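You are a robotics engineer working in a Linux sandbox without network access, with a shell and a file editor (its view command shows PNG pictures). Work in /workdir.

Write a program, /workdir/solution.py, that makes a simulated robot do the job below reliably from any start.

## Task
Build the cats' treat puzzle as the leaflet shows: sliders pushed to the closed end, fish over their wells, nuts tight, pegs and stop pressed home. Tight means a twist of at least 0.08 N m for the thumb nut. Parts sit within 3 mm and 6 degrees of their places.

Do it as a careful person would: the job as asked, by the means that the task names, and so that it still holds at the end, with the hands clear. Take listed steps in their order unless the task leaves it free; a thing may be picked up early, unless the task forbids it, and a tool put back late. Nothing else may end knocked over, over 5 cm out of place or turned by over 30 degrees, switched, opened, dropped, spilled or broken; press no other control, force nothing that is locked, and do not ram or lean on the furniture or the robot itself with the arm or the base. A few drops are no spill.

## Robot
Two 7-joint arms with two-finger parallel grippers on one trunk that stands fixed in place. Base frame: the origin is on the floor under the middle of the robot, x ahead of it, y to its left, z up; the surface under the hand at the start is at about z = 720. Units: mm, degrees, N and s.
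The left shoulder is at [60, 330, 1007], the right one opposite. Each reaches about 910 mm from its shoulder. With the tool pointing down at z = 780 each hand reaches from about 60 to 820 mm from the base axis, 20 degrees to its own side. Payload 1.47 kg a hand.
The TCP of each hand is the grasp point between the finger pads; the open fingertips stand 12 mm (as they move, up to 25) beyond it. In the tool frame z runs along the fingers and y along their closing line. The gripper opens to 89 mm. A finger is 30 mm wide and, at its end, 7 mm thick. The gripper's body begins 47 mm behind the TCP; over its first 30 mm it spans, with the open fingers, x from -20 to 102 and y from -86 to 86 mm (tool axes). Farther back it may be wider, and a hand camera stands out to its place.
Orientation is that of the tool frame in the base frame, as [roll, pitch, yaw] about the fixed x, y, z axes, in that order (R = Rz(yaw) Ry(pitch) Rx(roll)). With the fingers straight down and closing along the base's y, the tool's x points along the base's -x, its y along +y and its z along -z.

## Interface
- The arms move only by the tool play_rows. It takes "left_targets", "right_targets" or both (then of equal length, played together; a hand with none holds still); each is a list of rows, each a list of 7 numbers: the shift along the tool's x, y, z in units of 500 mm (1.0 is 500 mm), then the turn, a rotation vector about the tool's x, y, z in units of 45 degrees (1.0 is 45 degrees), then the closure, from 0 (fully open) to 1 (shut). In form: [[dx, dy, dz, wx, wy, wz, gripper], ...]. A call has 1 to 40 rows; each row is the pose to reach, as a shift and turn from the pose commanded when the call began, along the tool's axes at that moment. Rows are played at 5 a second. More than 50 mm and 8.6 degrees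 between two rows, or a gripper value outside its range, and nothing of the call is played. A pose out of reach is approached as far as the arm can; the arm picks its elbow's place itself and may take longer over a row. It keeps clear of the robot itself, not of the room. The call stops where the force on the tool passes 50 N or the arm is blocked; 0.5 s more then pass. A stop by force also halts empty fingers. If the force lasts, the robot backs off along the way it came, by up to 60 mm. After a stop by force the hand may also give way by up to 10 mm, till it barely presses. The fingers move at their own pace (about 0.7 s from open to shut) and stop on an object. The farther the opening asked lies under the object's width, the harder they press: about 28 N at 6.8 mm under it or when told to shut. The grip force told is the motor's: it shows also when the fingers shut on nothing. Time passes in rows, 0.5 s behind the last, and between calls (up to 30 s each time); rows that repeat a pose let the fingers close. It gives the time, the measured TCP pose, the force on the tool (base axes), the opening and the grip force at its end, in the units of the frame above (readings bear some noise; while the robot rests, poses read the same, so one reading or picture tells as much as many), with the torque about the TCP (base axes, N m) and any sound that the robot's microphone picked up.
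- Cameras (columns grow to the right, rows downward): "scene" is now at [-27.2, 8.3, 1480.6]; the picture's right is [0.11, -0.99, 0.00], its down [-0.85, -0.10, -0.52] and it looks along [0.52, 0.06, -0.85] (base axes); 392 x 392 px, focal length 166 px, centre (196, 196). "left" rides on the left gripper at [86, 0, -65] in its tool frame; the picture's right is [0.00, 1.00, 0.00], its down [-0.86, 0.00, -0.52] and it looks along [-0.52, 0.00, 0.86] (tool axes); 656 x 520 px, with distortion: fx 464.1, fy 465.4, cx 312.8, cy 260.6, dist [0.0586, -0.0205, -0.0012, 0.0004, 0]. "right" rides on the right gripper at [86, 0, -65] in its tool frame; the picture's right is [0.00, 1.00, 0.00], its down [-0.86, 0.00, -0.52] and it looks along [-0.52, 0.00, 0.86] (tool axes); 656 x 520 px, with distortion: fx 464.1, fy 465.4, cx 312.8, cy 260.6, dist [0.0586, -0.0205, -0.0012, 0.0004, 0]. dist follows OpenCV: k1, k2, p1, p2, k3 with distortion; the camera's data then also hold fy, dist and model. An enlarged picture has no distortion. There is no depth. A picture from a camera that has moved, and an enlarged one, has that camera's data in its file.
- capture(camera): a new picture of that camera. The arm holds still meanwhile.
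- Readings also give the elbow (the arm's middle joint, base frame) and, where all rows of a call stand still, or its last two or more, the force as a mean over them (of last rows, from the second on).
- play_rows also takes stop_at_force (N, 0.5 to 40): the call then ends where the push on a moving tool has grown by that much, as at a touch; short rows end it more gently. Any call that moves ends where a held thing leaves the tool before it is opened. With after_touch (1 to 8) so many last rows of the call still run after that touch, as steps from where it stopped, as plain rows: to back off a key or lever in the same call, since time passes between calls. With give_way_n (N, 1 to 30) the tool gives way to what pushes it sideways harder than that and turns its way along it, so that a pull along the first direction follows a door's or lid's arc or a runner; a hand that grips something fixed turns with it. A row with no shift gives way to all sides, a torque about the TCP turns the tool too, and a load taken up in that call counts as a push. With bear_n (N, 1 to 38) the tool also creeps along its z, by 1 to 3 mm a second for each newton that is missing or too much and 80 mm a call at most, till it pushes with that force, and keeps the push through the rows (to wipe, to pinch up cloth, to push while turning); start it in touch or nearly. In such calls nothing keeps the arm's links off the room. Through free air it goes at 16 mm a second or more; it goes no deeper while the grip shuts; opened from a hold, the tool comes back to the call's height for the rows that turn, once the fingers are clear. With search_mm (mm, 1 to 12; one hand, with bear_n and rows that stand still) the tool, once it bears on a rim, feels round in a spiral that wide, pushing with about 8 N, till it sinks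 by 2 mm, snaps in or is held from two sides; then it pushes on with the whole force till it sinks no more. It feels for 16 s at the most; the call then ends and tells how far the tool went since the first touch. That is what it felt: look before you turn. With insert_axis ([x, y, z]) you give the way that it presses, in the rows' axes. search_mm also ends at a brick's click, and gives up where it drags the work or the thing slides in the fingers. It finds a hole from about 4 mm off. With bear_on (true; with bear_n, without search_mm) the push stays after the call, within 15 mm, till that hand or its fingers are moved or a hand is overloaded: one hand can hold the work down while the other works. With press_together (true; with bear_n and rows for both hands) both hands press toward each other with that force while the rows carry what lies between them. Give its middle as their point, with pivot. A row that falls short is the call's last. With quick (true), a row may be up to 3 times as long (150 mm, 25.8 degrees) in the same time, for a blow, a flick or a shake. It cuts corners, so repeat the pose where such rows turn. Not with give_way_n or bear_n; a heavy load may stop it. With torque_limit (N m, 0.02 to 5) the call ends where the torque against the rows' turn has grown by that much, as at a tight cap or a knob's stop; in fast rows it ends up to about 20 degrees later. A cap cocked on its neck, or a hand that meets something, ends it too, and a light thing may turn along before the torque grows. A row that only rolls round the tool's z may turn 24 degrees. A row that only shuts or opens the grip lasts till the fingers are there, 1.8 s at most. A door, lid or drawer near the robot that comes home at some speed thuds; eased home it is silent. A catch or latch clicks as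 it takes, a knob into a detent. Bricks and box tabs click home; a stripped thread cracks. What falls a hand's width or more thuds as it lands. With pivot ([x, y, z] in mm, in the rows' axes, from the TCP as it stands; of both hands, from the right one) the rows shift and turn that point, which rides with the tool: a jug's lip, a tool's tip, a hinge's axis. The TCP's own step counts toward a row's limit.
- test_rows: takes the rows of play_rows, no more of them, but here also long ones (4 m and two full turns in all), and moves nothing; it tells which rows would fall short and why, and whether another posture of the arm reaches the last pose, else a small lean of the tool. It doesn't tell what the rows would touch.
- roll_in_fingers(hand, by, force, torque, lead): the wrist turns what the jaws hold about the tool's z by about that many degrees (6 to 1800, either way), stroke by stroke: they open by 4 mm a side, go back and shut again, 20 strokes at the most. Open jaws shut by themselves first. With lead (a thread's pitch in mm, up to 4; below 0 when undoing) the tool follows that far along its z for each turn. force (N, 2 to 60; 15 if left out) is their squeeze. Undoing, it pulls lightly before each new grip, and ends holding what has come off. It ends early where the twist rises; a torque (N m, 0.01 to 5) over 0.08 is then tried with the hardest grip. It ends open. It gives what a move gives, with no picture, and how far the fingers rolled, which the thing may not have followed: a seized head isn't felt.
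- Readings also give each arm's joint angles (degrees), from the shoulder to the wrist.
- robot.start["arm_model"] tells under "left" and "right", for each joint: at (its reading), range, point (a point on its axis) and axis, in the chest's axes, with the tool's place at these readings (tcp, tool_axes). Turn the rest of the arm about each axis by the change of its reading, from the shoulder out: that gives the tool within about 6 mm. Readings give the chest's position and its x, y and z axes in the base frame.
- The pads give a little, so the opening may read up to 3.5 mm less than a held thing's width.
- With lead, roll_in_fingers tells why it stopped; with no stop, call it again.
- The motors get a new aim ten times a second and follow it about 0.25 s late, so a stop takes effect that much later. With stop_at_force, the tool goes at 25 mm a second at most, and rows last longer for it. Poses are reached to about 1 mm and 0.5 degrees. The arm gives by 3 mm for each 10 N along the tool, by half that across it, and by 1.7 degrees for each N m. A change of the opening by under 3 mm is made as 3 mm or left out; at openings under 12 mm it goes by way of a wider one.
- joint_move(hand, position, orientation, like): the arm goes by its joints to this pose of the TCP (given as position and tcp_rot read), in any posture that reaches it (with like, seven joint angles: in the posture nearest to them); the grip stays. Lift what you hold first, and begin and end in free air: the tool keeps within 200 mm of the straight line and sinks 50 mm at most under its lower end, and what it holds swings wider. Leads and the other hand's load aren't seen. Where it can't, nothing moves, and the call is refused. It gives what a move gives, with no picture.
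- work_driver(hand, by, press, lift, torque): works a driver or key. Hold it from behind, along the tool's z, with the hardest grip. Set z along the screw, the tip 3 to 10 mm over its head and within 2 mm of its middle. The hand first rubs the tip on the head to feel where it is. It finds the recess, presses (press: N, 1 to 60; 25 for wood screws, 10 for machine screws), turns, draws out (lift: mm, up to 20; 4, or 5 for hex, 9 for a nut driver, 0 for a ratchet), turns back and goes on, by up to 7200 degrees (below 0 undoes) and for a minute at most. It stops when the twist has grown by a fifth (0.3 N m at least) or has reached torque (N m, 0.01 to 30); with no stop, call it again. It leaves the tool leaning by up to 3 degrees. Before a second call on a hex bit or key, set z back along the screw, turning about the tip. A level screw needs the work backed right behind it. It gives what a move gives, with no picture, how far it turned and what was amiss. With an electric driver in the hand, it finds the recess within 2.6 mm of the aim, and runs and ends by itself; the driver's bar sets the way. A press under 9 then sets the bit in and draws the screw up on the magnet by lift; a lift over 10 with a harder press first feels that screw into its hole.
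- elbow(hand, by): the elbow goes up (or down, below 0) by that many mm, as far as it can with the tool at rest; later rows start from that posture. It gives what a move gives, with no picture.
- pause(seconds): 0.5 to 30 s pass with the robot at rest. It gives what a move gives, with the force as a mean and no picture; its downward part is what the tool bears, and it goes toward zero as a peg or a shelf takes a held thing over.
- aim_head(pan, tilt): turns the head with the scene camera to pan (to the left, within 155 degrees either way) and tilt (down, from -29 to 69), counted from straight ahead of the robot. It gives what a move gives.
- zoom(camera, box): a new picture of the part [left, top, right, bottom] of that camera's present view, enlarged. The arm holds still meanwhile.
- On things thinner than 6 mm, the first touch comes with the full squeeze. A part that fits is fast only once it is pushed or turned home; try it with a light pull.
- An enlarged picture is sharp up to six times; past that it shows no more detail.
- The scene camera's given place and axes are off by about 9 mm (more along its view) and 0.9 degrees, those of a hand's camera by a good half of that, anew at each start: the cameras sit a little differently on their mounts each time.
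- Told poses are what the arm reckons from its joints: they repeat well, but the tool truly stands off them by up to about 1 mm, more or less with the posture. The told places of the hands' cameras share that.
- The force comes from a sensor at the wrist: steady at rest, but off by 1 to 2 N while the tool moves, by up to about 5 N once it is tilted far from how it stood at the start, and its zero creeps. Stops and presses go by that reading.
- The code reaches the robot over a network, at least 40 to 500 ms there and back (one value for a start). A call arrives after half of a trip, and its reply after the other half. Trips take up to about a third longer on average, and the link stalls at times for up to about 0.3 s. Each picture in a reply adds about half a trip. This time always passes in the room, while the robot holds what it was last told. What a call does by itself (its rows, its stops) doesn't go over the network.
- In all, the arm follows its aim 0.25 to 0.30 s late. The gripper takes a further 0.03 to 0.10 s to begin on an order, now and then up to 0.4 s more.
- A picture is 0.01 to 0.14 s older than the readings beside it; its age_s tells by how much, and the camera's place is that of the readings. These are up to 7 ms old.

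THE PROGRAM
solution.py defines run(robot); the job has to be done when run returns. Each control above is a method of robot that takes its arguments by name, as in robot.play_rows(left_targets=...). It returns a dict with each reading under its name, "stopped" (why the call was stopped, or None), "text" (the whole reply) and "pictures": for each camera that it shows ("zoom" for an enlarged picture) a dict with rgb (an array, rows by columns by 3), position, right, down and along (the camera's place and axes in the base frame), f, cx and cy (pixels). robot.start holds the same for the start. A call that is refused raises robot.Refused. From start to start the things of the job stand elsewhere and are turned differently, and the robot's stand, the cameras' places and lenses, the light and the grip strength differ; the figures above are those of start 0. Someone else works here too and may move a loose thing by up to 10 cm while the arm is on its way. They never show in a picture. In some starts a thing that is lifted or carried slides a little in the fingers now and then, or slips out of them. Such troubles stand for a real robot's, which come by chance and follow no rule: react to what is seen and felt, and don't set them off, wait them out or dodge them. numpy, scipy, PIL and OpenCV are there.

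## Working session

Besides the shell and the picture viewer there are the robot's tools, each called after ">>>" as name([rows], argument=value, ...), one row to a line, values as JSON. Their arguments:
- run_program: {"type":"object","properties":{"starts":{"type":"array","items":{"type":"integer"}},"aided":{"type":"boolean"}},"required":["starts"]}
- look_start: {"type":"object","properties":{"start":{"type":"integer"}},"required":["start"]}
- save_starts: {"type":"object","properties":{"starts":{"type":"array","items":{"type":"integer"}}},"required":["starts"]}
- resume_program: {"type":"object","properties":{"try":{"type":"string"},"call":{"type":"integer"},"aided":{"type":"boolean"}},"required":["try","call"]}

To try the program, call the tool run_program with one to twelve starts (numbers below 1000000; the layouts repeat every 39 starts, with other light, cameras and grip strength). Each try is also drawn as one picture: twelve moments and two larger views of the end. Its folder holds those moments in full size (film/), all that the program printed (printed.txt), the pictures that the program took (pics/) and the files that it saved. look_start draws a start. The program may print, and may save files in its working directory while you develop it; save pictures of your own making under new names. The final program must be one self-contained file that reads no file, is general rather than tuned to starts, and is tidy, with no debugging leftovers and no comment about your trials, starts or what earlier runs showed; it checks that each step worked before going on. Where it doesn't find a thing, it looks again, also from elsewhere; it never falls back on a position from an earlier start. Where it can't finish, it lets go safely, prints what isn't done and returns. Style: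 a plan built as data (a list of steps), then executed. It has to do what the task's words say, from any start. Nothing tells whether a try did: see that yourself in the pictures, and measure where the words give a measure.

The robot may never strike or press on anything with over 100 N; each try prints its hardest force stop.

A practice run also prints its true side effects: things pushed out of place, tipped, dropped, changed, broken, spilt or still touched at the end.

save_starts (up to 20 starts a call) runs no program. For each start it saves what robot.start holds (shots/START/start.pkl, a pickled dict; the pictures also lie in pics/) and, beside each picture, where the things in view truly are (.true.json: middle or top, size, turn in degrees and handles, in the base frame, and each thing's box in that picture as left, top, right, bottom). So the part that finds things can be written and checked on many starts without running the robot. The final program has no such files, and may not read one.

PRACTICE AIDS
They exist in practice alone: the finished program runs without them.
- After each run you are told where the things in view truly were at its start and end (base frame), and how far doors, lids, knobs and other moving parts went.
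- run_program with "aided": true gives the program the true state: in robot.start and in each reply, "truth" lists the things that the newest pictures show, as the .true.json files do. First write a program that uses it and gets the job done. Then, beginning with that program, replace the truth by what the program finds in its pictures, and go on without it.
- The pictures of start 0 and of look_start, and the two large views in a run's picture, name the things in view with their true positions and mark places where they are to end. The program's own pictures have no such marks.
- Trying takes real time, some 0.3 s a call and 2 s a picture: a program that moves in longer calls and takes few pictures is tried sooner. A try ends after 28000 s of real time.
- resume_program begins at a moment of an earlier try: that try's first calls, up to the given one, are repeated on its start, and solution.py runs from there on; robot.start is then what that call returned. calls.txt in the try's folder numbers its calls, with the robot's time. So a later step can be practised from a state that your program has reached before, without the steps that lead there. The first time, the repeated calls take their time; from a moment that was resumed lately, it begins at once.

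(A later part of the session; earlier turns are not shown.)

```bash
cd /workdir && cat src/a_head.py src/e_arm.py src/f_hand.py
```

```text
"""Build the cats' treat puzzle in the order of its leaflet.

The hand cameras are calibrated on the board and on the fingers, and the table is surveyed.
Each step of PLAN then takes one part: a grasp that suits both ends of the trip is chosen with
a model of the arms, the part is looked at before it is taken and again in the fingers over its
place, it is set in by feel, and the result is checked in a picture.

Poses are 4 x 4 matrices in the base frame. Units are mm, degrees and N.
"""
import contextlib
import functools
import itertools
from collections import namedtuple

import cv2
import numpy as np
from scipy.ndimage import binary_fill_holes, map_coordinates
from scipy.spatial.transform import Rotation

TABLE = 720.0
UP = np.array([0.0, 0.0, 1.0])


class Trouble(Exception):
    """Something did not go as planned; the step may be tried again."""


class OutOfReach(Trouble):
    """The arm has no posture for a pose."""


class Refused(Trouble):
    """The robot did not take a call."""


# ---------------------------------------------------------------- poses

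def shift(x=0.0, y=0.0, z=0.0):
    pose = np.eye(4)
    pose[:3, 3] = x, y, z
    return pose


def turn(axis, angle):
    """The pose turned by angle about the x, y or z axis; angle may be an array."""
    i, j = {"x": (1, 2), "y": (2, 0), "z": (0, 1)}[axis]
    angle = np.radians(angle)
    pose = np.zeros(np.shape(angle) + (4, 4)) + np.eye(4)
    pose[..., i, i] = pose[..., j, j] = np.cos(angle)
    pose[..., j, i] = np.sin(angle)
    pose[..., i, j] = -np.sin(angle)
    return pose


def from_vector(vector):
    """The pose of a shift and a rotation vector."""
    pose = shift(*vector[:3])
    pose[:3, :3] = cv2.Rodrigues(np.radians(np.array(vector[3:6], float)))[0]
    return pose


def to_vector(pose):
    return np.r_[pose[:3, 3], Rotation.from_matrix(pose[:3, :3]).as_rotvec(degrees=True)]


def inverse(pose):
    result = np.eye(4)
    result[:3, :3] = pose[:3, :3].T
    result[:3, 3] = -pose[:3, 3] @ pose[:3, :3]
    return result


def placed(pose, points):
    return np.asarray(points, float) @ pose[:3, :3].T + pose[:3, 3]


def raised(pose, height):
    return shift(z=height) @ pose


def about(point, change):
    """A change of pose that turns about a point."""
    return shift(*point) @ change @ shift(*-np.asarray(point))


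def gap(a, b):
    """The distance and the angle between two poses."""
    vector = to_vector(inverse(a) @ b)
    return np.linalg.norm(vector[:3]), np.linalg.norm(vector[3:])


def is_upright(pose):
    return pose[2, 2] > 0.9


def tilt(pose):
    return angle_between(pose[:3, 2], UP)


def wrap(angle):
    return (angle + 180.0) % 360.0 - 180.0


def heading(vector):
    return np.degrees(np.arctan2(vector[1], vector[0]))


def angle_between(a, b):
    return np.degrees(np.arctan2(np.linalg.norm(np.cross(a, b)), np.dot(a, b)))


def pointing(side, lean=0.0):
    """Fingers down, the camera's side toward the heading side, fingers leant to that side."""
    return turn("z", side) @ turn("x", 180.0) @ turn("y", lean)


# ---------------------------------------------------------------- a model of the arms

SIDES = {"left": 1, "right": -1}
UPPER_ARM = np.array([52.5, 0.0, 293.0])
FOREARM = np.array([-77.5, 0.0, 342.5])
WRIST_TO_TCP = np.array([-76.0, 0.0, 247.0])
JOINT_LOW = np.array([-175, -116, -175, -3, -175, -95, -175.0])
JOINT_HIGH = np.array([175, 118, 175, 181, 175, 178, 175.0])
LAST_JOINT = np.arange(-172.0, 173.0, 2.0)
UNDO_LAST_JOINT = turn("z", -LAST_JOINT - 180)[:, :3, :3]
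FULL_OPENING = 89.0
EASY_REACH = 638.0


def shoulder(side):
    return np.array([60.0, 330.0 * SIDES[side], 1007.0])


def joint_signs(side):
    """The left arm counts every other joint the other way round."""
    return np.array([-SIDES[side], 1] * 4)[:7]


def links(side, joints):
    """The frames of the elbow, the wrist and the tool."""
    q = joints * joint_signs(side)
    elbow = shift(*shoulder(side)) @ turn("z", q[0]) @ turn("y", q[1]) @ turn("z", q[2]) @ shift(*UPPER_ARM)
    wrist = elbow @ turn("y", q[3]) @ shift(*FOREARM) @ turn("z", q[4]) @ turn("y", q[5])
    return elbow, wrist, wrist @ shift(*WRIST_TO_TCP) @ turn("z", q[6] + 180)


def posture(side, tool):
    """The easiest joint angles that reach a pose and how awkward they are, or (None, inf)."""
    hand = tool[:3, :3] @ UNDO_LAST_JOINT
    back = shoulder(side) - tool[:3, 3] + hand @ WRIST_TO_TCP
    upper, fore = np.linalg.norm(UPPER_ARM), np.linalg.norm(FOREARM)
    stretch = ((back ** 2).sum(axis=1) - upper ** 2 - fore ** 2) / (2 * upper * fore)
    near = stretch < 0.985
    if not near.any():
        return None, np.inf
    hand, back, stretch, q7 = hand[near], back[near], stretch[near], LAST_JOINT[near]
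    q4 = np.degrees(np.arccos(np.maximum(stretch, -1)) + np.arctan2(*UPPER_ARM[::2]) - np.arctan2(*FOREARM[::2]))
    unbend = turn("y", -q4)[:, :3, :3]
    in_forearm, in_hand = -(unbend @ UPPER_ARM + FOREARM), np.einsum("nji,nj->ni", hand, back)
    sine = -in_hand[:, 1] / in_forearm[:, 0]
    q5 = np.degrees(np.arcsin(np.clip(sine, -1, 1)))
    q6 = wrap(np.degrees(np.arctan2(in_forearm[:, 0] * np.cos(np.radians(q5)), in_forearm[:, 2])
                         - np.arctan2(in_hand[:, 0], in_hand[:, 2])))
    arm = hand @ (turn("y", -q6) @ turn("z", -q5))[:, :3, :3] @ unbend
    way = np.where(arm[:, 2, 0] > 0, -1, 1)
    q1 = np.degrees(np.arctan2(way * arm[:, 1, 2], way * arm[:, 0, 2]))
    q2 = way * np.degrees(np.arccos(np.clip(arm[:, 2, 2], -1, 1)))
    q3 = np.degrees(np.arctan2(way * arm[:, 2, 1], -way * arm[:, 2, 0]))
    joints = np.c_[q1, q2, q3, q4, q5, q6, q7]
    room = np.minimum(joints - JOINT_LOW, JOINT_HIGH - joints).min(axis=1)
    cost = ((q5 / 45) ** 2 + (q3 / 60) ** 2 + (np.maximum(0, 45 - room) / 16) ** 2
            + (np.maximum(0, stretch - 0.85) / 0.07) ** 2)
    cost[(abs(sine) > 0.97) | (room < 8) | (arm[:, 2] @ UPPER_ARM < -40)] = np.inf
    best = cost.argmin()
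    return (joints[best] * joint_signs(side), cost[best]) if np.isfinite(cost[best]) else (None, np.inf)


def drawn_in(side, joints, tool):
    """A pose that lies off that of some joints, shifted toward the shoulder if the arm would be stretched."""
    _, wrist, tip = (frame[:3, 3] - shoulder(side) for frame in links(side, joints))
    reach = max(EASY_REACH, np.linalg.norm(wrist))
    wrist = wrist + tool[:3, 3] - shoulder(side) - tip
    share = np.sqrt(max(0.0, reach ** 2 - wrist[2] ** 2)) / np.linalg.norm(wrist[:2])
    return shift(*min(0.0, share - 1) * wrist[:2]) @ tool


def skin(xs, ys, zs, spacing=12.0):
    """Points on the faces of a box."""
    points = block(*[np.linspace(low, high, 2 + int(abs(high - low) / spacing)) for low, high in (xs, ys, zs)])
    return points[((points == points.min(axis=0)) | (points == points.max(axis=0))).any(axis=1)]


HOUSING = np.vstack([skin((-25, 25), (-53, 53), (-75, -42)), skin((-38, 38), (-53, 53), (-150, -70), 18),
                     skin((-61, -30), (-18, 18), (-113, -69)), skin((40, 108), (-21, 21), (-103, -53))])
BALL = np.array([point / np.linalg.norm(point) for point in skin((-1, 1), (-1, 1), (-1, 1), 0.9)])


@functools.lru_cache(maxsize=None)
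def gripper_points(*openings):
    """Points on the gripper in the tool's frame, with the fingers at each of these openings."""
    points = [HOUSING]
    for opening in openings:
        half, tip, knuckle = opening / 2, fingertip(opening), np.interp(opening, (0, FULL_OPENING), (60, 88))
        finger = np.vstack([skin((-PAD_HALF, PAD_HALF), (half, half + 7), (tip - 38, tip), 8),
                            skin((-10, 10), (half + 7, half + 14), (tip - 45, tip - 8)),
                            skin((-14, 14), (half + 14, half + 32), (-45, -18)),
                            skin((-14, 14), (half + 32, knuckle), (-60, -31))])
        points += [finger, finger * [1, -1, 1]]
    return np.vstack(points)


def arm_points(side, joints):
    """Points on the wrist and the forearm."""
    elbow, wrist, _ = links(side, joints)
    centres = np.vstack([placed(wrist, [(0, -40, 0), (0, 40, 0), (-76, 0, 0), (-76, 0, 40), (-76, 0, 80)]),
                         np.linspace(wrist[:3, 3], elbow[:3, 3], 8)])
    return (centres[:, None] + 52 * BALL).reshape(-1, 3)


class Relief:
    """How high things stand over each spot of the table, widened by several margins."""

    CELL, CORNER, SHAPE = 2.0, np.array([0.0, -900.0]), (900, 650)
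    MARGINS = (0, 4, 8, 14, 26)

    def __init__(self, bodies, ground=()):
        """Each piece of ground takes the place of those before it, so that it can be a hollow."""
        layers = np.full((2, *self.SHAPE), TABLE, np.float32)
        for layer, pieces in zip(layers, (ground, sorted(bodies, key=lambda corners: corners[:, 2].max()))):
            for corners in pieces:
                hull = cv2.convexHull(np.round((corners[:, :2] - self.CORNER) / self.CELL * 16).astype(np.int32))
                cv2.fillConvexPoly(layer, hull, float(corners[:, 2].max()), shift=4)
        heights = layers.max(axis=0)
        self.maps = [cv2.dilate(heights, cv2.getStructuringElement(cv2.MORPH_ELLIPSE, (margin + 1,) * 2))
                     for margin in self.MARGINS]

    def clearances(self, points):
        """For each margin, how far the points stand above everything."""
        cells = np.round((points[:, :2] - self.CORNER) / self.CELL).astype(int)
        columns, rows = np.clip(cells, 0, np.array(self.SHAPE[::-1]) - 1).T
        return np.array([(points[:, 2] - heights[rows, columns]).min() for heights in self.maps])

    def judge(self, side, tool, openings):
        """The posture for a pose and its cost, which is infinite out of reach or in collision."""
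        free = self.clearances(placed(tool, gripper_points(*openings))) > 0
        joints, cost = posture(side, tool) if free[0] else (None, np.inf)
        if joints is None:
            return None, np.inf
        arm_free = self.clearances(arm_points(side, joints)) > (0, 4, 8, 12, 20)
        return joints, cost + ~free @ (0, 8, 2, 1, 0.3) + ~arm_free @ (0, 0, 4, 2, 1) + (0 if arm_free[1] else np.inf)


# ---------------------------------------------------------------- moving a hand

# How high the gripper travels over the table, how high over things, and how far a load may slide down.
CRUISE, HEADROOM, SAG = 58.0, 18.0, 10.0
# Per newton of downward push the arm gives this far upward and outward.
GIVE_UP, GIVE_OUT = 0.5, 0.15


class Hand:
    """One arm with its gripper and its camera. pose is where it is, aim where it was told to be."""

    def __init__(self, robot, side):
        self.robot, self.side = robot, side
        self.correction, self.gains = np.eye(4), None
        self.read(robot.start)
        self.aim, self.asked, self.heard = self.pose, self.opening, ""
        self.free_force, self.borne = self.force, np.zeros(3)

    def read(self, reply):
        self.pose = shift(*reply[self.side + "_position"])
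        self.pose[:3, :3] = Rotation.from_euler("xyz", reply[self.side + "_tcp_rot"], degrees=True).as_matrix()
        self.joints = np.array(reply[self.side + "_joint angles"])
        self.opening = reply[self.side + "_gripper_width"]
        self.force = np.array(reply[self.side + "_wrist_force"])

    def call(self, control, **arguments):
        try:
            reply = getattr(self.robot, control)(**arguments)
        except self.robot.Refused as refusal:
            raise Refused(f"{control} was refused: {refusal}") from None
        self.read(reply)
        self.heard += str(reply.get("heard", ""))
        return reply

    def look(self):
        picture = self.robot.capture(camera=self.side)["pictures"][self.side]
        return View(picture, self.correction, self.gains)

    def settle(self):
        """In free air the hand stands near its aim, so each reading tells a little about that."""
        distance, angle = gap(self.aim, self.pose)
        share = 0.25 if distance < 2 and angle < 1 else 1.0
        self.aim = self.aim @ from_vector(share * to_vector(inverse(self.aim) @ self.pose))
        self.free_force = self.force

    def push(self):
        return self.force - self.free_force

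    def rows(self, poses):
        """The rows that lead through poses; their turn may grow past half a circle."""
        closure = float(np.clip(1 - self.asked / FULL_OPENING, 0, 1))
        rows, turned_by = [], np.zeros(3)
        for pose in poses:
            offset, short_way = np.split(to_vector(inverse(self.aim) @ pose), 2)
            long_way = short_way * (1 - 360 / max(np.linalg.norm(short_way), 1e-6))
            turned_by = min(short_way, long_way, key=lambda vector: np.linalg.norm(vector - turned_by))
            rows.append([*(offset / 500).tolist(), *(turned_by / 45).tolist(), closure])
        return {self.side + "_targets": rows}

    def divide(self, corners, step):
        """The way through some poses, in steps that rows can take."""
        poses = [self.aim]
        for corner in corners:
            start, vector = poses[-1], to_vector(inverse(poses[-1]) @ corner)
            count = 1 + int(max(np.linalg.norm(vector[:3]) / step, np.linalg.norm(vector[3:]) / 7.5))
            poses += [start @ from_vector(vector * (i + 1) / count) for i in range(count)]
        return poses[1:]

    def move(self, *corners, step=42.0, slack=12.0):
        """Go through some poses in free air."""
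        poses = self.divide(corners, step)
        while poses:
            stopped = self.call("play_rows", **self.rows(poses[:40]))["stopped"]
            self.aim = poses[:40][-1]
            if stopped or gap(self.pose, self.aim)[0] > slack:
                self.aim = self.pose
                raise Trouble(f"the {self.side} hand did not arrive: {stopped or 'it fell short'}")
            self.settle()
            poses = self.divide(poses[40:], step + 5)

    def feel(self, goal, force, step=2.0):
        """Go straight and slowly toward a pose; tells whether the push grew by force on the way."""
        line = goal[:3, 3] - self.aim[:3, 3]
        poses = self.divide([goal], max(step, np.linalg.norm(line) / 39))
        stopped = self.call("play_rows", **self.rows(poses), stop_at_force=force)["stopped"]
        lacking = (goal[:3, 3] - self.pose[:3, 3]) @ line / (line @ line + 1e-9) if stopped else 0.0
        self.aim = shift(*-lacking * line) @ goal
        return bool(stopped)

    def rise(self, height):
        """Go straight up from where the hand is; if it stood under load, that takes a second go."""
        goal = raised(self.aim, height + self.pose[2, 3] - self.aim[2, 3])
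        self.move(goal, step=20.0, slack=40.0)
        if goal[2, 3] - self.pose[2, 3] > 5:
            self.move(goal, step=20.0, slack=40.0)

    def grip(self, opening):
        self.asked = opening
        self.call("play_rows", **self.rows([self.aim]))

    def search_hole(self, radius):
        """Bear down and feel round in a spiral, then ease off."""
        self.call("play_rows", **self.rows([self.aim] * 3), bear_n=9, search_mm=radius,
                  insert_axis=(-UP @ self.aim[:3, :3]).tolist())
        self.aim = raised(self.pose, -GIVE_UP * max(0.0, self.push()[2]))
        self.ease_off(self.pose)

    def ease_off(self, pose):
        """Take the load off the hand, which stays at its height over a pose."""
        level = raised(pose, self.pose[2, 3] - pose[2, 3])
        self.call("play_rows", **self.rows(self.divide([level], 6.0)))
        self.aim = level

    def press(self, force, depth):
        """Push straight down, by depth at the most, till something snaps or the push is force."""
        start = self.aim
        outward = turn("z", heading(start[:3, 3] - shoulder(self.side)))[:2, 0]
        for _ in range(16):
            push = self.push()
            if push[2] > force or "snap" in self.heard or start[2, 3] - self.pose[2, 3] > depth:
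                break
            gain = np.clip(force + 2 - push[2], 3, 6)
            sideways = 0.15 * push[:2] - (push[2] > 1.5) * GIVE_OUT * gain * outward
            upright = raised(start, self.pose[2, 3] - start[2, 3])
            aim = shift(*sideways, -GIVE_UP * gain) @ self.aim @ inverse(self.pose) @ upright
            stopped = self.call("play_rows", **self.rows([aim]))["stopped"]
            self.aim = self.pose if stopped else aim
            if stopped:
                break
        self.borne = self.push()
        self.ease_off(start)
        return "snap" in self.heard

    def nudge(self, force):
        """Press lightly; where a chamfer pushes the hand aside, go that way and press again."""
        for _ in range(3):
            self.press(force, depth=2.5)
            aside = np.linalg.norm(self.borne[:2])
            if aside < 0.5 * force:
                return
            self.move(shift(*0.7 * self.borne[:2] / aside) @ self.aim)

    def roll(self, by, torque):
        """Screw what is between the fingers on, or off; tells whether the twist rose to torque."""
        reply = self.call("roll_in_fingers", hand=self.side, by=by, force=15, torque=torque, lead=float(np.sign(by)))
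        self.aim = self.pose
        return "torque asked" in (reply["stopped"] or "")

    def way(self, goal, joints, relief, load):
        """Poses along the joints' straight way to a goal, lifted and drawn in to clear the relief."""
        shares = np.linspace(0, 1, 3 + int(abs(joints - self.joints).max() / 5))
        postures = self.joints + shares[:, None] * (joints - self.joints)
        tools = [self.aim] + [links(self.side, q)[2] for q in postures[1:-1]] + [goal]
        gripper = gripper_points(round(self.opening), round(self.asked))
        own = np.vstack([gripper, load, load + SAG * -UP @ self.aim[:3, :3]])
        least = np.array([TABLE + CRUISE - placed(tool, gripper)[:, 2].min() for tool in tools])
        bodies = [np.vstack([placed(tool, own), arm_points(self.side, q)]) for tool, q in zip(tools, postures)]
        spots = np.array([tool[:3, 3] for tool in tools])
        inward = (shoulder(self.side) - spots) * [1, 1, 0]
        inward *= np.sin(np.pi * shares)[:, None] / np.linalg.norm(inward, axis=1, keepdims=True)
        apart = np.linalg.norm(spots[:, None, :2] - spots[:, :2], axis=2)
        options = []
        for pull in (0, 100, 200):
            needs = np.array([HEADROOM - relief.clearances(body + pull * towards) for body, towards in zip(bodies, inward)])
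            for margin, penalty in ((-1, 0), (-2, 40), (-3, 100)):
                lifts = np.maximum(needs[:, margin], least) - 0.5 * np.maximum(0, apart - 30)
                lifts = np.maximum(0, lifts.max(axis=1))
                options.append((lifts.max() + penalty + pull / 2, pull * inward + lifts[:, None] * UP))
            if options[0][0] < 90:
                break
        offsets = min(options, key=lambda option: option[0])[1]
        return [drawn_in(self.side, q, shift(*offset) @ tool) for q, offset, tool in zip(postures, offsets, tools)]

    def swing(self, goal, joints):
        """Go by the joints, in stages that keep the tool near the straight line."""
        count = 2 + int(abs(joints - self.joints).max() / 70)
        stages, spots = np.linspace(self.joints, joints, count), np.linspace(self.aim[:3, 3], goal[:3, 3], count)
        poses = [links(self.side, stage)[2] for stage in stages[:-1]] + [goal]
        for stage, spot, pose in list(zip(stages, spots, poses))[1:]:
            orientation = Rotation.from_matrix(pose[:3, :3]).as_euler("xyz", degrees=True)
            try:
                stopped = self.call("joint_move", hand=self.side, position=spot.tolist(),
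                                    orientation=orientation.tolist(), like=stage.tolist())["stopped"]
            except Refused:
                continue
            self.aim = shift(*spot - pose[:3, 3]) @ pose
            self.settle()
            if stopped:
                raise Trouble(f"the {self.side} hand did not arrive: {stopped}")
        if gap(self.pose, goal)[0] > 12 or gap(self.pose, goal)[1] > 10:
            raise OutOfReach(f"the {self.side} hand found no way to its goal")

    def travel(self, goal, relief, load=np.zeros((0, 3))):
        """Go to a pose over the things on the table, and arrive in an easy posture."""
        joints, _ = posture(self.side, goal)
        if joints is None:
            raise OutOfReach(f"the {self.side} hand cannot reach its goal")
        way = self.way(goal, joints, relief, load)
        if gap(self.aim, way[0])[0] > 5:
            self.move(way[0], step=25.0, slack=30.0)
        reply = self.robot.test_rows(**self.rows(way[::-1 - len(way) // 38][::-1]))
        astray = reply.get(self.side + " hand would fall short")
        if not astray:
            self.move(*thinned(way))
            elbow = gap(links(self.side, self.joints)[0], links(self.side, joints)[0])[0]
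            astray = elbow > 70 + way[-1][2, 3] - goal[2, 3] or abs(self.joints[6] - joints[6]) > 20
            way = way[-1:]
        if astray:
            height = max(pose[2, 3] for pose in way)
            if height < TABLE + 200:
                height += 30
            if height > self.pose[2, 3] + 5:
                over_here = drawn_in(self.side, self.joints, raised(self.aim, height - self.pose[2, 3]))
                self.move(over_here, step=20.0, slack=40.0)
            self.swing(drawn_in(self.side, joints, raised(goal, height - goal[2, 3])), joints)
        if gap(self.aim, goal)[0] > 3:
            self.move(goal, step=25.0)


def thinned(poses):
    """Leave out the poses that a row can pass over."""
    kept = [poses[0]]
    for pose, following in zip(poses[1:], poses[2:]):
        distance, angle = gap(kept[-1], following)
        if distance > 40 or angle > 7.2:
            kept.append(pose)
    return kept[1:] + [poses[-1]]
```

```bash
cd /workdir && cat src/g_plan.py src/h_scene.py
```

```text
# ---------------------------------------------------------------- choosing grasps

# hold: the tool in the part's frame; goal: the part's pose at the end of the move;
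# target: "table", "rack", "board", or "anyhow" for a part that is only to lie more handily.
Move = namedtuple("Move", "cost side grasp hold goal target")
NO_MOVE = Move(np.inf, None, None, None, None, None)
ROOM_TO_TAKE, ROOM_TO_LEAVE = 14.0, 10.0
LEANS = (-55, -45, -25, 0, 25, 45, 55, 65)
EXTRA_MOVE, GOOD_ENOUGH, FAILED_BEFORE = 5.0, 5.0, 8.0


def cheapest(moves):
    return min(moves, key=lambda move: move.cost, default=NO_MOVE)


def level_grasps(kind, pose):
    """Grasps of a part in any pose, with the closing line level and along or across its axis."""
    spins = range(0, 180, 30 if kind.symmetry is ROUND else 90)
    lines = [pose[:3, 2], np.cross(pose[:3, 2], UP), *(pose @ turn("z", spins))[:, :3, 1]]
    corners, grasps = corners_of(kind, pose), []
    for side in {round(heading(line)) % 180 - 90 for line in lines if abs(line[2]) < 0.2 < np.linalg.norm(line)}:
        across = corners @ turn("z", side)[:3, 1]
        width = np.ptp(across)
        middle = (corners[across < across.min() + 1.5].mean(axis=0) + corners[across > across.max() - 1.5].mean(axis=0)) / 2
        for way, lean, aside, depth in itertools.product(HALF_TURN, LEANS, (0, -11, 11), (4, 9, 18)):
            tool = shift(*middle) @ pointing(side + way, lean) @ shift(aside, 0, depth - fingertip(width))
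            cost = abs(lean) / 30 + abs(aside) / 4 + 12 / depth + width / 25
            grasps.append(Grasp(inverse(pose) @ tool, width, ONE_WAY, cost, False))
    return [grasp for grasp in grasps if grasp.width < 70]


class Planner:
    """Finds the hand and the grasp that take a part to its place, if need be in stages."""

    def __init__(self, kind, relief, side, places=(), racks=(), failed=()):
        """side: the hand at work; failed: poses of the tool that have led to trouble."""
        self.kind, self.relief, self.side, self.places, self.failed = kind, relief, side, places, failed
        self.racks = racks if not is_upright(kind.rest) else []
        self.judged = {}

    def judge(self, side, tool, width, room):
        key = side, width, room, (np.round(tool, 3) + 0.0).tobytes()
        if key not in self.judged:
            joints, cost = self.relief.judge(side, tool, (width, width + room))
            repeats = sum(distance < 8 and angle < 12 for distance, angle in (gap(tool, old) for old in self.failed))
            self.judged[key] = joints, cost + FAILED_BEFORE * repeats
        return self.judged[key]

    def move(self, pose, goals, target):
        """The best single move of a part from a pose to the first goal, and on through the others."""
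        best = NO_MOVE
        symmetry = self.kind.symmetry if is_upright(goals[0]) else ONE_WAY
        for grasp in sorted(self.kind.grasps, key=lambda grasp: grasp.cost):
            if target == "board" and not grasp.final:
                continue
            in_line = twisted(self.kind, pose, grasp.askew)
            for side, spin in itertools.product(SIDES, grasp.spins):
                hold = turn("z", spin) @ grasp.pose
                cost = grasp.cost + (side != self.side)
                if cost >= best.cost or (pose @ hold)[2, 2] > -0.3:
                    continue
                taking, awkward = self.judge(side, in_line @ hold, grasp.width, ROOM_TO_TAKE)
                cost += awkward
                for angle in symmetry if cost < best.cost else ():
                    ends = [self.judge(side, goal @ turn("z", angle) @ hold, grasp.width, ROOM_TO_LEAVE)
                            for goal in goals]
                    total = cost + max(awkward for _, awkward in ends)
                    if total < best.cost:
                        total += abs(ends[0][0] - taking).max() / 120
                        best = cheapest([best, Move(total, side, grasp, hold, goals[0] @ turn("z", angle), target)])
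        return best

    def without_table(self, pose):
        """The first move of the best way to the board, straight or by the rack."""
        best = self.move(pose, self.places, "board")
        for hole in self.racks if best.cost > EXTRA_MOVE and not is_upright(pose) else ():
            onward = self.move(hole, self.places, "board").cost + EXTRA_MOVE
            if onward < best.cost:
                first = self.move(pose, [hole], "rack")
                best = cheapest([best, first._replace(cost=first.cost + onward)])
        return best

    def by_table(self, pose, spots, limit):
        """The first move of the best way by a free spot of the table, if it costs under limit."""
        best = NO_MOVE._replace(cost=limit)
        for spot in spots:
            for yaw in self.kind.yaws[::2]:
                stop = shift(*spot) @ turn("z", yaw) @ self.kind.rest
                first = self.move(pose, [stop], "table")
                if first.cost + EXTRA_MOVE < best.cost:
                    total = first.cost + EXTRA_MOVE + self.without_table(stop).cost
                    best = cheapest([best, first._replace(cost=total)])
            if best.side and best.cost < EXTRA_MOVE + 2 * GOOD_ENOUGH:
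                break
        return best if best.side else NO_MOVE

    def anyhow(self, pose, spots):
        """The best move to a free spot for a part that is astray or hemmed in; it is righted as far as can be."""
        kind, best = self.kind, NO_MOVE
        grasps = level_grasps(kind, pose) + [grasp._replace(pose=turn("z", spin) @ grasp.pose)
                                             for grasp in kind.grasps if grasp.final for spin in grasp.spins]
        for side in SIDES:
            ends = []
            for lean in LEANS:
                tools = [shift(*spot + 20 * UP) @ pointing(towards, lean) @ shift(z=-20)
                         for spot in spots for towards in range(0, 360, 30)]
                costs = [self.judge(side, tool, 45, ROOM_TO_LEAVE)[1] + i / 30 for i, tool in enumerate(tools)]
                ends += [(min(costs), tools[np.argmin(costs)])] if tools else []
            for grasp in sorted(grasps, key=lambda grasp: grasp.cost):
                cost, taking = grasp.cost + (side != self.side), pose @ grasp.pose
                if cost >= best.cost or taking[2, 2] > -0.3:
                    continue
                cost += self.judge(side, taking, grasp.width, ROOM_TO_LEAVE)[1]
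                for awkward, tool in ends if cost < best.cost else ():
                    goal = tool @ inverse(grasp.pose)
                    lowest = corners_of(kind, goal)[:, 2].min()
                    fall = max(0, lowest + 1 - placed(tool, gripper_points(grasp.width))[:, 2].min())
                    total = cost + awkward + abs(tilt(goal) - tilt(kind.rest)) / 5 + fall / 2
                    goal = raised(goal, TABLE + fall - lowest)
                    best = cheapest([best, Move(total, side, grasp, grasp.pose, goal, "anyhow")])
        return best


# ---------------------------------------------------------------- what is where

class Part:
    """A part and how well it was seen; studied: from several sides; astray: not at rest on the table or in the rack."""

    def __init__(self, kind, pose, quality=1.0, studied=False, astray=False):
        self.kind, self.pose, self.quality, self.studied, self.astray = kind, pose, quality, studied, astray
        self.snapped = False

    def centre(self):
        return centre_of(self.kind, self.pose)

    def pieces(self):
        return [placed(self.pose, piece) for piece in self.kind.pieces]


class Scene:
    """The things on the table, as last seen; built holds the parts in the board, in its frame, by step."""

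    def __init__(self):
        self.board = self.leaflet = self.bare = self.inland = None
        self.loose = []
        self.built = {}

    def parts(self, kind):
        return [part for part in self.loose if part.kind.name == kind.name]

    def missing(self, kind):
        return kind.count - sum(part.kind.name == kind.name for part in [*self.loose, *self.built.values()])

    def forget(self, part):
        self.loose = [other for other in self.loose if other is not part]

    def built_pieces(self, without=None):
        return [piece for part in self.built.values() if part is not without for piece in part.pieces()]

    def relief(self, without=None, hollows=False):
        bodies, ground = [piece for part in self.loose if part is not without for piece in part.pieces()], []
        if self.board is not None:
            studs = [ring(4, STUD_TOP, *stud) for stud in STUDS]
            bodies += [placed(self.board, piece) for piece in studs + self.built_pieces(without)]
            ground = [placed(self.board, piece) for piece in [BOARD] + (HOLLOWS if hollows else [])]
        if self.leaflet is not None:
            bodies += [placed(self.leaflet, piece) for piece in LEAFLET_STEPS]
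        return Relief(bodies, ground)

    def covered(self, view):
        """The pixels in which the fingers or the parts that are built in hide the board."""
        return widened(view.fingers | view.silhouette(self.built_pieces(), self.board), 4)

    def mask(self, view, kind):
        """Where a kind shows. A cup is dark inside, and the yellow one looks like wood where it is pale."""
        mask = view.mask(kind.colour)
        if kind.colour == "yellow":
            mask = mask | view.mask("pale yellow") & ~widened(view.silhouette([BOARD], self.board), 4)
        return binary_fill_holes(mask) if kind.name in CUP_HEIGHTS else mask

    def update(self, view, kinds):
        """Note the parts that a picture shows at rest on the table, and forget those that it shows to be gone."""
        ignored = view.silhouette([BOARD, *self.built_pieces()], self.board) | view.silhouette([LEAFLET], self.leaflet)
        ignored |= view.silhouette([piece for part in self.loose if part.astray for piece in part.pieces()], np.eye(4))
        for kind in kinds:
            others = [piece for part in self.loose if part.kind.colour != kind.colour for piece in part.pieces()]
            mask, hidden = self.mask(view, kind), view.fingers | ignored | view.silhouette(others, np.eye(4))
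            for part in self.parts(kind):
                shown, coloured = overlap(view, kind.pieces, part.pose, mask, hidden)
                if shown > 0.7 and coloured < 0.3 and np.linalg.norm(view.pose[:3, 3] - part.centre()) < 480:
                    self.forget(part)
            for pose, quality in find_parts(view, kind, mask & ~ignored):
                centre = centre_of(kind, pose)
                if self.over_the_table(centre):
                    nearness = np.clip(380 / np.linalg.norm(view.pose[:3, 3] - centre), 0.8, 1.15)
                    self.note(Part(kind, pose, quality * nearness))

    def study(self, views, kind):
        """The part, lying anyhow, that explains what the known things leave of a kind's colour; or None."""
        known = [piece for part in self.loose if part.kind.colour == kind.colour for piece in part.pieces()]
        known += [placed(self.board, piece) for part in self.built.values() if part.kind.colour == kind.colour
                  for piece in part.pieces()]
        known += [placed(self.leaflet, LEAFLET)]
        masks = [self.mask(view, kind) & ~view.silhouette(known, np.eye(4)) for view in views]
        spots = colour_peaks(views, masks, self.inland > 0, np.ptp(kind.pieces[0][:, 1]))
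        pose, quality = max((fit_anyhow(views, masks, kind, spot) for spot in spots),
                            key=lambda seen: seen.quality, default=Sighting(None, 0.0))
        if quality < 0.42:
            return None
        rested = fit_in_all(views, masks, kind, laid_to_rest(kind, pose), level=True)
        astray = rested.quality < 0.85 * quality or gap(pose, rested.pose)[0] > 12 or abs(tilt(pose) - tilt(kind.rest)) > 30
        return Part(kind, pose if astray else rested.pose, 1.2, True, astray)

    def map_table(self, views):
        """Note the cells of GRID that are bare of unknown things, and how far each lies inside the table's edge."""
        self.bare = (from_above(views, [view.mask("grey") for view in views], TABLE) > 0).view(np.uint8)
        _, labels, boxes, _ = cv2.connectedComponentsWithStats(cv2.morphologyEx(self.bare, cv2.MORPH_OPEN, np.ones((15, 15))))
        broad = ((labels > 0) & (boxes[labels, 4] > 0.1 * boxes[1:, 4].max())).view(np.uint8)
        table = cv2.fillConvexPoly(np.zeros_like(broad), cv2.convexHull(cv2.findNonZero(broad)), 1)
        self.inland = CELL * cv2.distanceTransform(table, cv2.DIST_L2, 3)

    def over_the_table(self, point):
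        return self.inland[tuple(np.round((point - GRID[0, 0])[:2] / CELL).astype(int))] > 0

    def note(self, seen):
        """Keep the better of two sightings of one part; a pin in the rack is known without any."""
        same = [part for part in self.parts(seen.kind) if np.linalg.norm((part.centre() - seen.centre())[:2]) < 15]
        if all(part.quality < seen.quality and is_upright(part.pose) == is_upright(seen.pose) for part in same):
            self.loose = [part for part in self.loose if part not in same] + [seen]
            radius = np.linalg.norm(corners_of(seen.kind, seen.pose) - seen.centre(), axis=1).max()
            self.bare[np.linalg.norm((GRID - seen.centre())[..., :2], axis=2) < radius + 10] = True

    def rack(self):
        return max(self.parts(KINDS["rack"]), key=lambda part: part.quality, default=None)

    def rack_places(self):
        """The poses of a pin in the rack's two middle holes."""
        rack = self.rack()
        return [rack.pose @ shift(x, y, RACK_TOP - STEM) for x, y in RACK_HOLES if x == 0] if rack else []

    def free_spots(self, relief, start, goal):
        """Spots of bare table with room around them; first those between two poses and far from the edge."""
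        near = np.array([480, (start[1, 3] + goal[1, 3]) / 2, 0])
        costs = np.linalg.norm(GRID - near, axis=2) + 2 * np.maximum(0, 150 - self.inland)
        usable = (cv2.erode(self.bare, np.ones((25, 25))) > 0) & (self.inland > 65)
        spots, costs = (values[::6, ::6][usable[::6, ::6]] for values in (GRID + TABLE * UP, costs))
        chosen = []
        for spot in spots[costs.argsort()]:
            room = np.vstack([ring(radius, 1.0, count=12) for radius in (0, 22, 40)]) + spot
            if all(np.linalg.norm(spot - other) > 70 for other in chosen) and relief.clearances(room)[-1] > 0:
                chosen.append(spot)
                if len(chosen) == 8:
                    break
        return chosen
```

```bash
cd /workdir && sed -n 1,335p src/i_job.py
```

```text
# ---------------------------------------------------------------- the job

CAMERA_SPOT, CAMERA_AXIS = np.array([86.0, 0.0, -65.0]), np.array([-0.518, 0.0, 0.855])
# How to look: from which side (0 is from the shoulder), with which lean, from how far.
BOARD_LOOKS = [(140, 10, 360), (60, 20, 330), (-30, 35, 380)]
TABLE_LOOK, OVERVIEW = (0, 28, 430), (0, 25, 350)
CLOSER_LOOKS = [(0, 25, 290), (0, 55, 300), (70, 5, 310), (-60, 5, 310)]
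# Where each hand looks for parts, with y toward its own side.
SURVEY_SPOTS = [(690, 380), (400, 400)]
FURTHER_SPOTS = [(380, 130), (560, 250), (800, 150), (850, 450), (550, 520), (300, 300), (650, 0)]
OVER_THE_PART, OVER_THE_PLACE = 55.0, 22.0
WELL_SEEN, MOVES_PER_PART, NUT_TORQUE = 0.6, 8, 0.15
# A part is lowered in rows of step till the push is force, and then pressed with nudge so that a chamfer guides it.
# It is in once it stands less than slack above its place, or sinks by drop under a rim that it met.
# Each round begins with a look and goes on with probes (shifts in the part's frame), or else with a spiral search.
Fit = namedtuple("Fit", "step force nudge slack drop rounds")
RINGS = [ring(1.4, 0, count=6), ring(2.3, 0, count=12)[1::2], ring(2.7, 0, count=12)[::2]]
ON_THE_RIM, IN_THE_MIDDLE = (3.5, 0, 0), (0, 0, 0)
FITS = {"slider": Fit(2.0, 4.0, 0, 3.0, np.inf, [[(0, y, 0) for y in (0.8, -0.8, 1.6, -1.6)]] * 2),
        "stop": Fit(1.2, 3.0, 4.5, 1.8, 3.0, RINGS),
        "fish": Fit(2.0, 4.0, 0, 2.5, np.inf, RINGS),
        "nut": Fit(2.0, 4.0, 4.5, 7.7, 2.4, [[IN_THE_MIDDLE, *probes] for probes in RINGS]),
        "peg": Fit(2.0, 7.0, 0, 2.4, 1.9, [[ON_THE_RIM, IN_THE_MIDDLE, *probes] for probes in RINGS])}
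ROUND_FIT = Fit(2.0, 5.0, 0, 2.5, np.inf, [[], []])
RACK_FIT = Fit(2.0, 7.0, 0, 4.5, np.inf, [np.vstack(RINGS)])
GRIPPED_PRESS, TOP_PRESS, PIN_TILT = 15.0, 44.0, 3.5
# How a fish can swing and a slider run back, and how much of that is let pass (at each tightening of the nut).
FISH_PLAY, FISH_SLACKS = turn("z", np.arange(-90, 90, 0.75)), (3.5, 4.5, 5.5)
SLIDER_PLAY, SLIDER_SLACK = [shift(x) for x in np.arange(-3, 100, 0.5)], 2.5


class Job:
    """The robot at the table, with the skills that the plan's steps call for."""

    def __init__(self, robot):
        self.robot, self.scene = robot, Scene()
        self.hands = {side: Hand(robot, side) for side in SIDES}
        self.hand = self.hands["right"]
        self.held = self.hold = self.width = None
        self.doubtful, self.trying, self.failed = [], [], []

    # ------------------------------------------------------------ looking

    def use(self, side):
        """Work with this hand; the other one waits at its side."""
        if self.hand is not self.hands[side]:
            self.park(next(hand for hand in self.hands.values() if hand.side != side))
            self.hand = self.hands[side]
            self.hand.heard = ""
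        return self.hand

    def park(self, hand):
        sign = SIDES[hand.side]
        hand.travel(shift(280, 560 * sign, 1010) @ pointing(45 * sign, 10), self.scene.relief())

    def look_at(self, target, around, lean, distance):
        """A picture of a spot, from as near to the wanted viewpoint as the arm gets."""
        hand, relief = self.hand, self.scene.relief()
        outward = heading(target - shoulder(hand.side))
        for share, change in itertools.product((1, 0.5, 0), (0, -10, 10, -20, 20)):
            tool = pointing(outward - share * around * SIDES[hand.side], lean + change)
            tool[:3, 3] = target - tool[:3, :3] @ (CAMERA_SPOT + distance * CAMERA_AXIS)
            if relief.judge(hand.side, tool, (FULL_OPENING,))[1] < 5:
                if not self.held:
                    hand.asked = FULL_OPENING
                hand.travel(tool, relief, self.load())
                return hand.look()
        raise OutOfReach(f"the {hand.side} hand cannot look at {target.round()}")

    def look_at_spot(self, x, y):
        return self.look_at(np.array([x, y * SIDES[self.hand.side], TABLE]), *TABLE_LOOK)

    def spot_board(self):
        """Find the board roughly with the head's camera."""
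        found = search_board(View(self.robot.start["pictures"]["scene"]))
        for pan, tilt in [(0, 55), (15, 45), (-15, 65)]:
            if found.quality > 0.55:
                break
            for hand in self.hands.values():
                self.park(hand)
            self.robot.aim_head(pan=pan, tilt=tilt)
            found = search_board(View(self.robot.capture(camera="scene")["pictures"]["scene"]))
        if found.quality < 0.45:
            raise Trouble("the board was not found")
        self.scene.board = found.pose

    def calibrate_camera(self):
        """Calibrate the working hand's camera on the board; gives the pictures taken."""
        hand, scene = self.hand, self.scene
        for offset in (0, -25, 25):
            views, tools = [], []
            for around, lean, distance in BOARD_LOOKS:
                views.append(self.look_at(placed(scene.board, BOARD_TOP * UP), around + offset, lean, distance))
                tools.append(hand.pose)
            scene.board = search_board(views[-1]).pose
            correction, board = calibrate(views, tools, scene.board)
            if board.quality > 0.85:
                hand.correction, scene.board = correction, board.pose
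                for view in views:
                    view.pose = view.told @ correction
                return views
        raise Trouble(f"the {hand.side} camera could not be calibrated")

    def survey(self):
        """Find the board, the leaflet and the parts."""
        scene, views = self.scene, []
        self.spot_board()
        for side, hand in self.hands.items():
            hand.gains = View(self.robot.start["pictures"][side]).gains
            self.use(side)
            views += self.calibrate_camera()
            views += [self.look_at_spot(*spot) for spot in SURVEY_SPOTS]
        leaflet = search_leaflet(views)
        for spot in [(720, 100), (650, -100)]:
            if leaflet.quality < 0.5:
                views.append(self.look_at_spot(*spot))
                leaflet = search_leaflet(views)
        scene.leaflet = leaflet.pose
        scene.map_table(views)
        for view in views:
            scene.update(view, KINDS.values())
        self.search(lambda: any(scene.missing(kind) > 0 for kind in KINDS.values()), KINDS.values())

    def search(self, lacking, kinds):
        """Look over the table from further viewpoints for as long as something is lacking."""
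        scene = self.scene
        for side in sorted(SIDES, key=lambda side: side != self.hand.side):
            for spot in FURTHER_SPOTS + SURVEY_SPOTS:
                if not lacking():
                    return
                self.use(side)
                try:
                    view = self.look_at_spot(*spot)
                except OutOfReach:
                    continue
                scene.update(view, kinds)
                for kind in kinds:
                    stray = scene.study([view], kind) if scene.missing(kind) > 0 else None
                    if stray:
                        self.find_anew(stray)

    def find_board_again(self):
        """The board is not where it was."""
        scene = self.scene
        for look in [TABLE_LOOK, (40, 20, 430), (-40, 20, 430)]:
            view = self.look_at(placed(scene.board, BOARD_TOP * UP), *look)
            rough = search_board(view).pose
            rough = min([rough, rough @ turn("z", 180.0)], key=lambda pose: gap(pose, scene.board)[1])
            hidden = widened(view.fingers | view.silhouette(scene.built_pieces(), rough), 6)
            found = fit_edges(view, BOARD_EDGES, rough, hidden, rough[:3, 3], (30, 30, 5), (20, 12, 6, 3, 2))
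            if found.quality > 0.6:
                scene.board = found.pose
                return
        raise Trouble("the board was lost")

    def follow_board(self, view, point):
        """Refine the board's pose near a point; tells whether it is still about where it was."""
        hidden = self.scene.covered(view)
        if self.held:
            hidden |= widened(view.silhouette(self.held.kind.pieces, self.held_pose()), 8)
        found = fit_edges(view, BOARD_EDGES, self.scene.board, hidden, point, (3, 3, 0.3), (20, 10, 5, 3, 2))
        if found.quality > 0.4:
            self.scene.board = found.pose
        return found.quality > 0.4

    def find_anew(self, part):
        """Forget a part and look for it from several sides, around the place where it was."""
        kind, scene, spot = part.kind, self.scene, part.centre()
        scene.forget(part)
        for _ in range(2):
            spot[2], views = TABLE + 20, []
            for look in CLOSER_LOOKS:
                with contextlib.suppress(OutOfReach):
                    views.append(self.look_at(spot, *look))
            found = scene.study(views, kind) if views else None
            if not found or np.linalg.norm((found.centre() - spot)[:2]) < 75:
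                break
            spot = found.centre()
        if found:
            scene.note(found)
        for view in views:
            scene.update(view, [kind])
        for other in scene.parts(kind):
            other.studied |= np.linalg.norm((other.centre() - spot)[:2]) < 75

    # ------------------------------------------------------------ taking and carrying

    def held_pose(self):
        return self.hand.pose @ inverse(self.hold)

    def still_holds(self):
        return self.hand.opening > self.width - 6

    def load(self):
        return corners_of(self.held.kind, inverse(self.hold)) if self.held else np.zeros((0, 3))

    def choose(self, kind, places):
        """The easiest part of a kind and its next move toward the board; a part that is astray comes first."""
        scene = self.scene
        self.search(lambda: not scene.parts(kind), [kind])
        goals = [scene.board @ place for place in places]
        parts = sorted(scene.parts(kind), key=lambda part: (
            not part.astray, not is_upright(part.pose), part.quality < WELL_SEEN, gap(part.pose, goals[0])[0]))
        if not parts:
            raise Trouble(f"no {kind.name} was found")
        options = []
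        for part in parts if not parts[0].astray else ():
            planner = Planner(kind, scene.relief(part), self.hand.side, goals, scene.rack_places(), self.failed)
            options.append((planner.without_table(part.pose), part, planner))
            if options[-1][0].cost < GOOD_ENOUGH:
                break
        move, chosen, _ = min(options, key=lambda option: option[0].cost, default=(NO_MOVE, parts[0], None))
        for _, part, planner in options:
            if move.cost > EXTRA_MOVE + 2 * GOOD_ENOUGH:
                staged = planner.by_table(part.pose, scene.free_spots(planner.relief, part.pose, goals[0]), move.cost)
                move, chosen = (staged, part) if staged.side else (move, chosen)
        if not move.side:
            planner = Planner(kind, scene.relief(chosen, hollows=True), self.hand.side, failed=self.failed)
            move = planner.anyhow(chosen.pose, scene.free_spots(planner.relief, chosen.pose, goals[0])[:5])
        if not move.side:
            self.doubtful.append(chosen)
            raise Trouble(f"no {kind.name} is in reach")
        return chosen, move

    def take(self, part, move):
        """Look at a part and its neighbours from close by; grips it, and tells so, if they lie as expected."""
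        hand, kind, scene = self.use(move.side), part.kind, self.scene
        hand.asked = move.grasp.width + ROOM_TO_TAKE
        hand.travel(raised(twisted(kind, part.pose, move.grasp.askew) @ move.hold, OVER_THE_PART), scene.relief())
        view = hand.look()
        pose, quality = fit_part(view, kind, part.pose, scene.mask(view, kind), view.fingers, (14, 8, 4, 2))
        distance, angle = gap(pose, part.pose)
        if quality < (0.2 if part.studied else 0.4) or distance > 6 or angle > 8:
            self.find_anew(part)
            return False
        part.pose, part.quality, tool = pose, np.inf, twisted(kind, pose, move.grasp.askew) @ move.hold
        scene.update(view, KINDS.values())
        part.quality = 1.0
        if not scene.relief(part).clearances(placed(tool, gripper_points(move.grasp.width, hand.asked)))[0] > -1:
            return False
        self.lay_hold(part, move, tool)
        return True

    def lay_hold(self, part, move, tool):
        self.doubtful.append(part)
        self.close_on(part.kind, tool, move.grasp.width)
        self.doubtful.pop()
        self.scene.forget(part)
        self.trying = [move.goal @ move.hold]
        off = to_vector(inverse(tool) @ self.hand.pose)
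        self.held, self.hold = part, move.hold @ from_vector(off * [1, 0, 1, 0, 1, 0])

    def tidy(self, part, move):
        """Put a part that is astray or hemmed in on a free spot, and see how it comes to lie."""
        hand, scene, tool = self.use(move.side), self.scene, part.pose @ move.hold
        hand.asked = move.grasp.width + ROOM_TO_LEAVE
        hand.travel(raised(tool, OVER_THE_PART), scene.relief())
        self.lay_hold(part, move, tool)
        part.pose = move.goal
        hand.travel(raised(move.goal @ self.hold, OVER_THE_PLACE), scene.relief(), self.load())
        hand.feel(raised(hand.aim, -OVER_THE_PLACE - 10), force=3, step=4)
        self.let_go()
        self.find_anew(Part(part.kind, move.goal))

    def close_on(self, kind, tool, width):
        """Go down around a part by feel and grip it."""
        hand, self.width = self.hand, width
        if hand.pose[2, 3] > tool[2, 3] + 28:
            hand.move(raised(tool, 25))
        if hand.feel(tool, force=8, step=5) and hand.pose[2, 3] > tool[2, 3] + 2:
            raise Trouble(f"the fingers met something on their way to the {kind.name}")
        hand.grip(width - 10)
        if not -5 < hand.opening - width < 4:
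            raise Trouble(f"the {kind.name} was not gripped")

    def follow_held(self, view):
        """Measure how the part sits in the fingers; it may have slid or turned between the pads."""
        kind, tool, lay = self.held.kind, self.hand.pose, self.held.pose
        hidden, pinched = widened(view.fingers, 2), shift(z=fingertip(self.width) - 8)
        grip = lay @ self.hold @ pinched

        def fit_from(start, sigmas):
            def pose_at(x):
                x = x + start
                return tool @ pinched @ shift(*x[:3]) @ turn("y", x[3]) @ inverse(grip) @ slid(lay, (0, 0, x[4]), grip[:3, 3])
            spin = 3.0 if kind.symmetry is not ROUND else 0.3
            return fit_any_edges(view, kind.pieces, pose_at, (*sigmas, spin), hidden)

        best = fit_from(np.zeros(5), (0.6, 0.4, 0.6, 0.6))
        if best.quality < 0.5:
            starts = itertools.product((0, -4, 4, -8, 8), (0,), (0, 4, -4, 8, 12), (0, -12, 12), (0,))
            slid_to = max((fit_from(np.array(start), (3, 0.4, 3, 6)) for start in starts), key=lambda seen: seen.quality)
            best = slid_to if slid_to.quality > best.quality + 0.12 else best
        if best.quality < 0.35:
            raise Trouble(f"the {kind.name} is not seen in the fingers")
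        self.hold = inverse(best.pose) @ tool

    def rim_height(self, goal):
        """How far over a pose the held part is clear of everything."""
        underside = np.vstack([piece * [share, share, 1] for piece in self.held.kind.pieces for share in (0, 0.5, 1)])
        return -self.scene.relief().clearances(placed(goal, underside))[1]

    def hover(self, goal):
        """Carry the part to over a pose; gives a picture taken there."""
        tool = raised(goal @ self.hold, self.rim_height(goal) + OVER_THE_PLACE)
        self.hand.travel(tool, self.scene.relief(), self.load())
        if not self.still_holds():
            raise Trouble(f"the {self.held.kind.name} was dropped")
        view = self.hand.look()
        self.follow_held(view)
        return view

    def above(self, goal):
        """How far the held part is above a pose."""
        return self.held_pose()[2, 3] - goal[2, 3]

    def approach(self, goal):
        """Bring the part to just over its place; gives the tool's pose for that place."""
        self.hand.move(raised(goal @ self.hold, self.rim_height(goal) + 5))
        return goal @ self.hold

    def insert(self, goal, fit, probes):
        """Lower the part into its place, feeling for the hole on a rim; tells whether it went in."""
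        hand, heights = self.hand, []

        def sink(tool, force):
            hand.feel(raised(tool, -10), force, fit.step)
            if fit.nudge:
                hand.nudge(fit.nudge)
            heights.append(self.above(goal))
            return heights[-1] <= max(fit.slack, max(heights) - fit.drop)

        def push_on():
            return sink(raised(hand.aim, 2 - max(0, self.above(goal))), 1.5 * fit.force)
```

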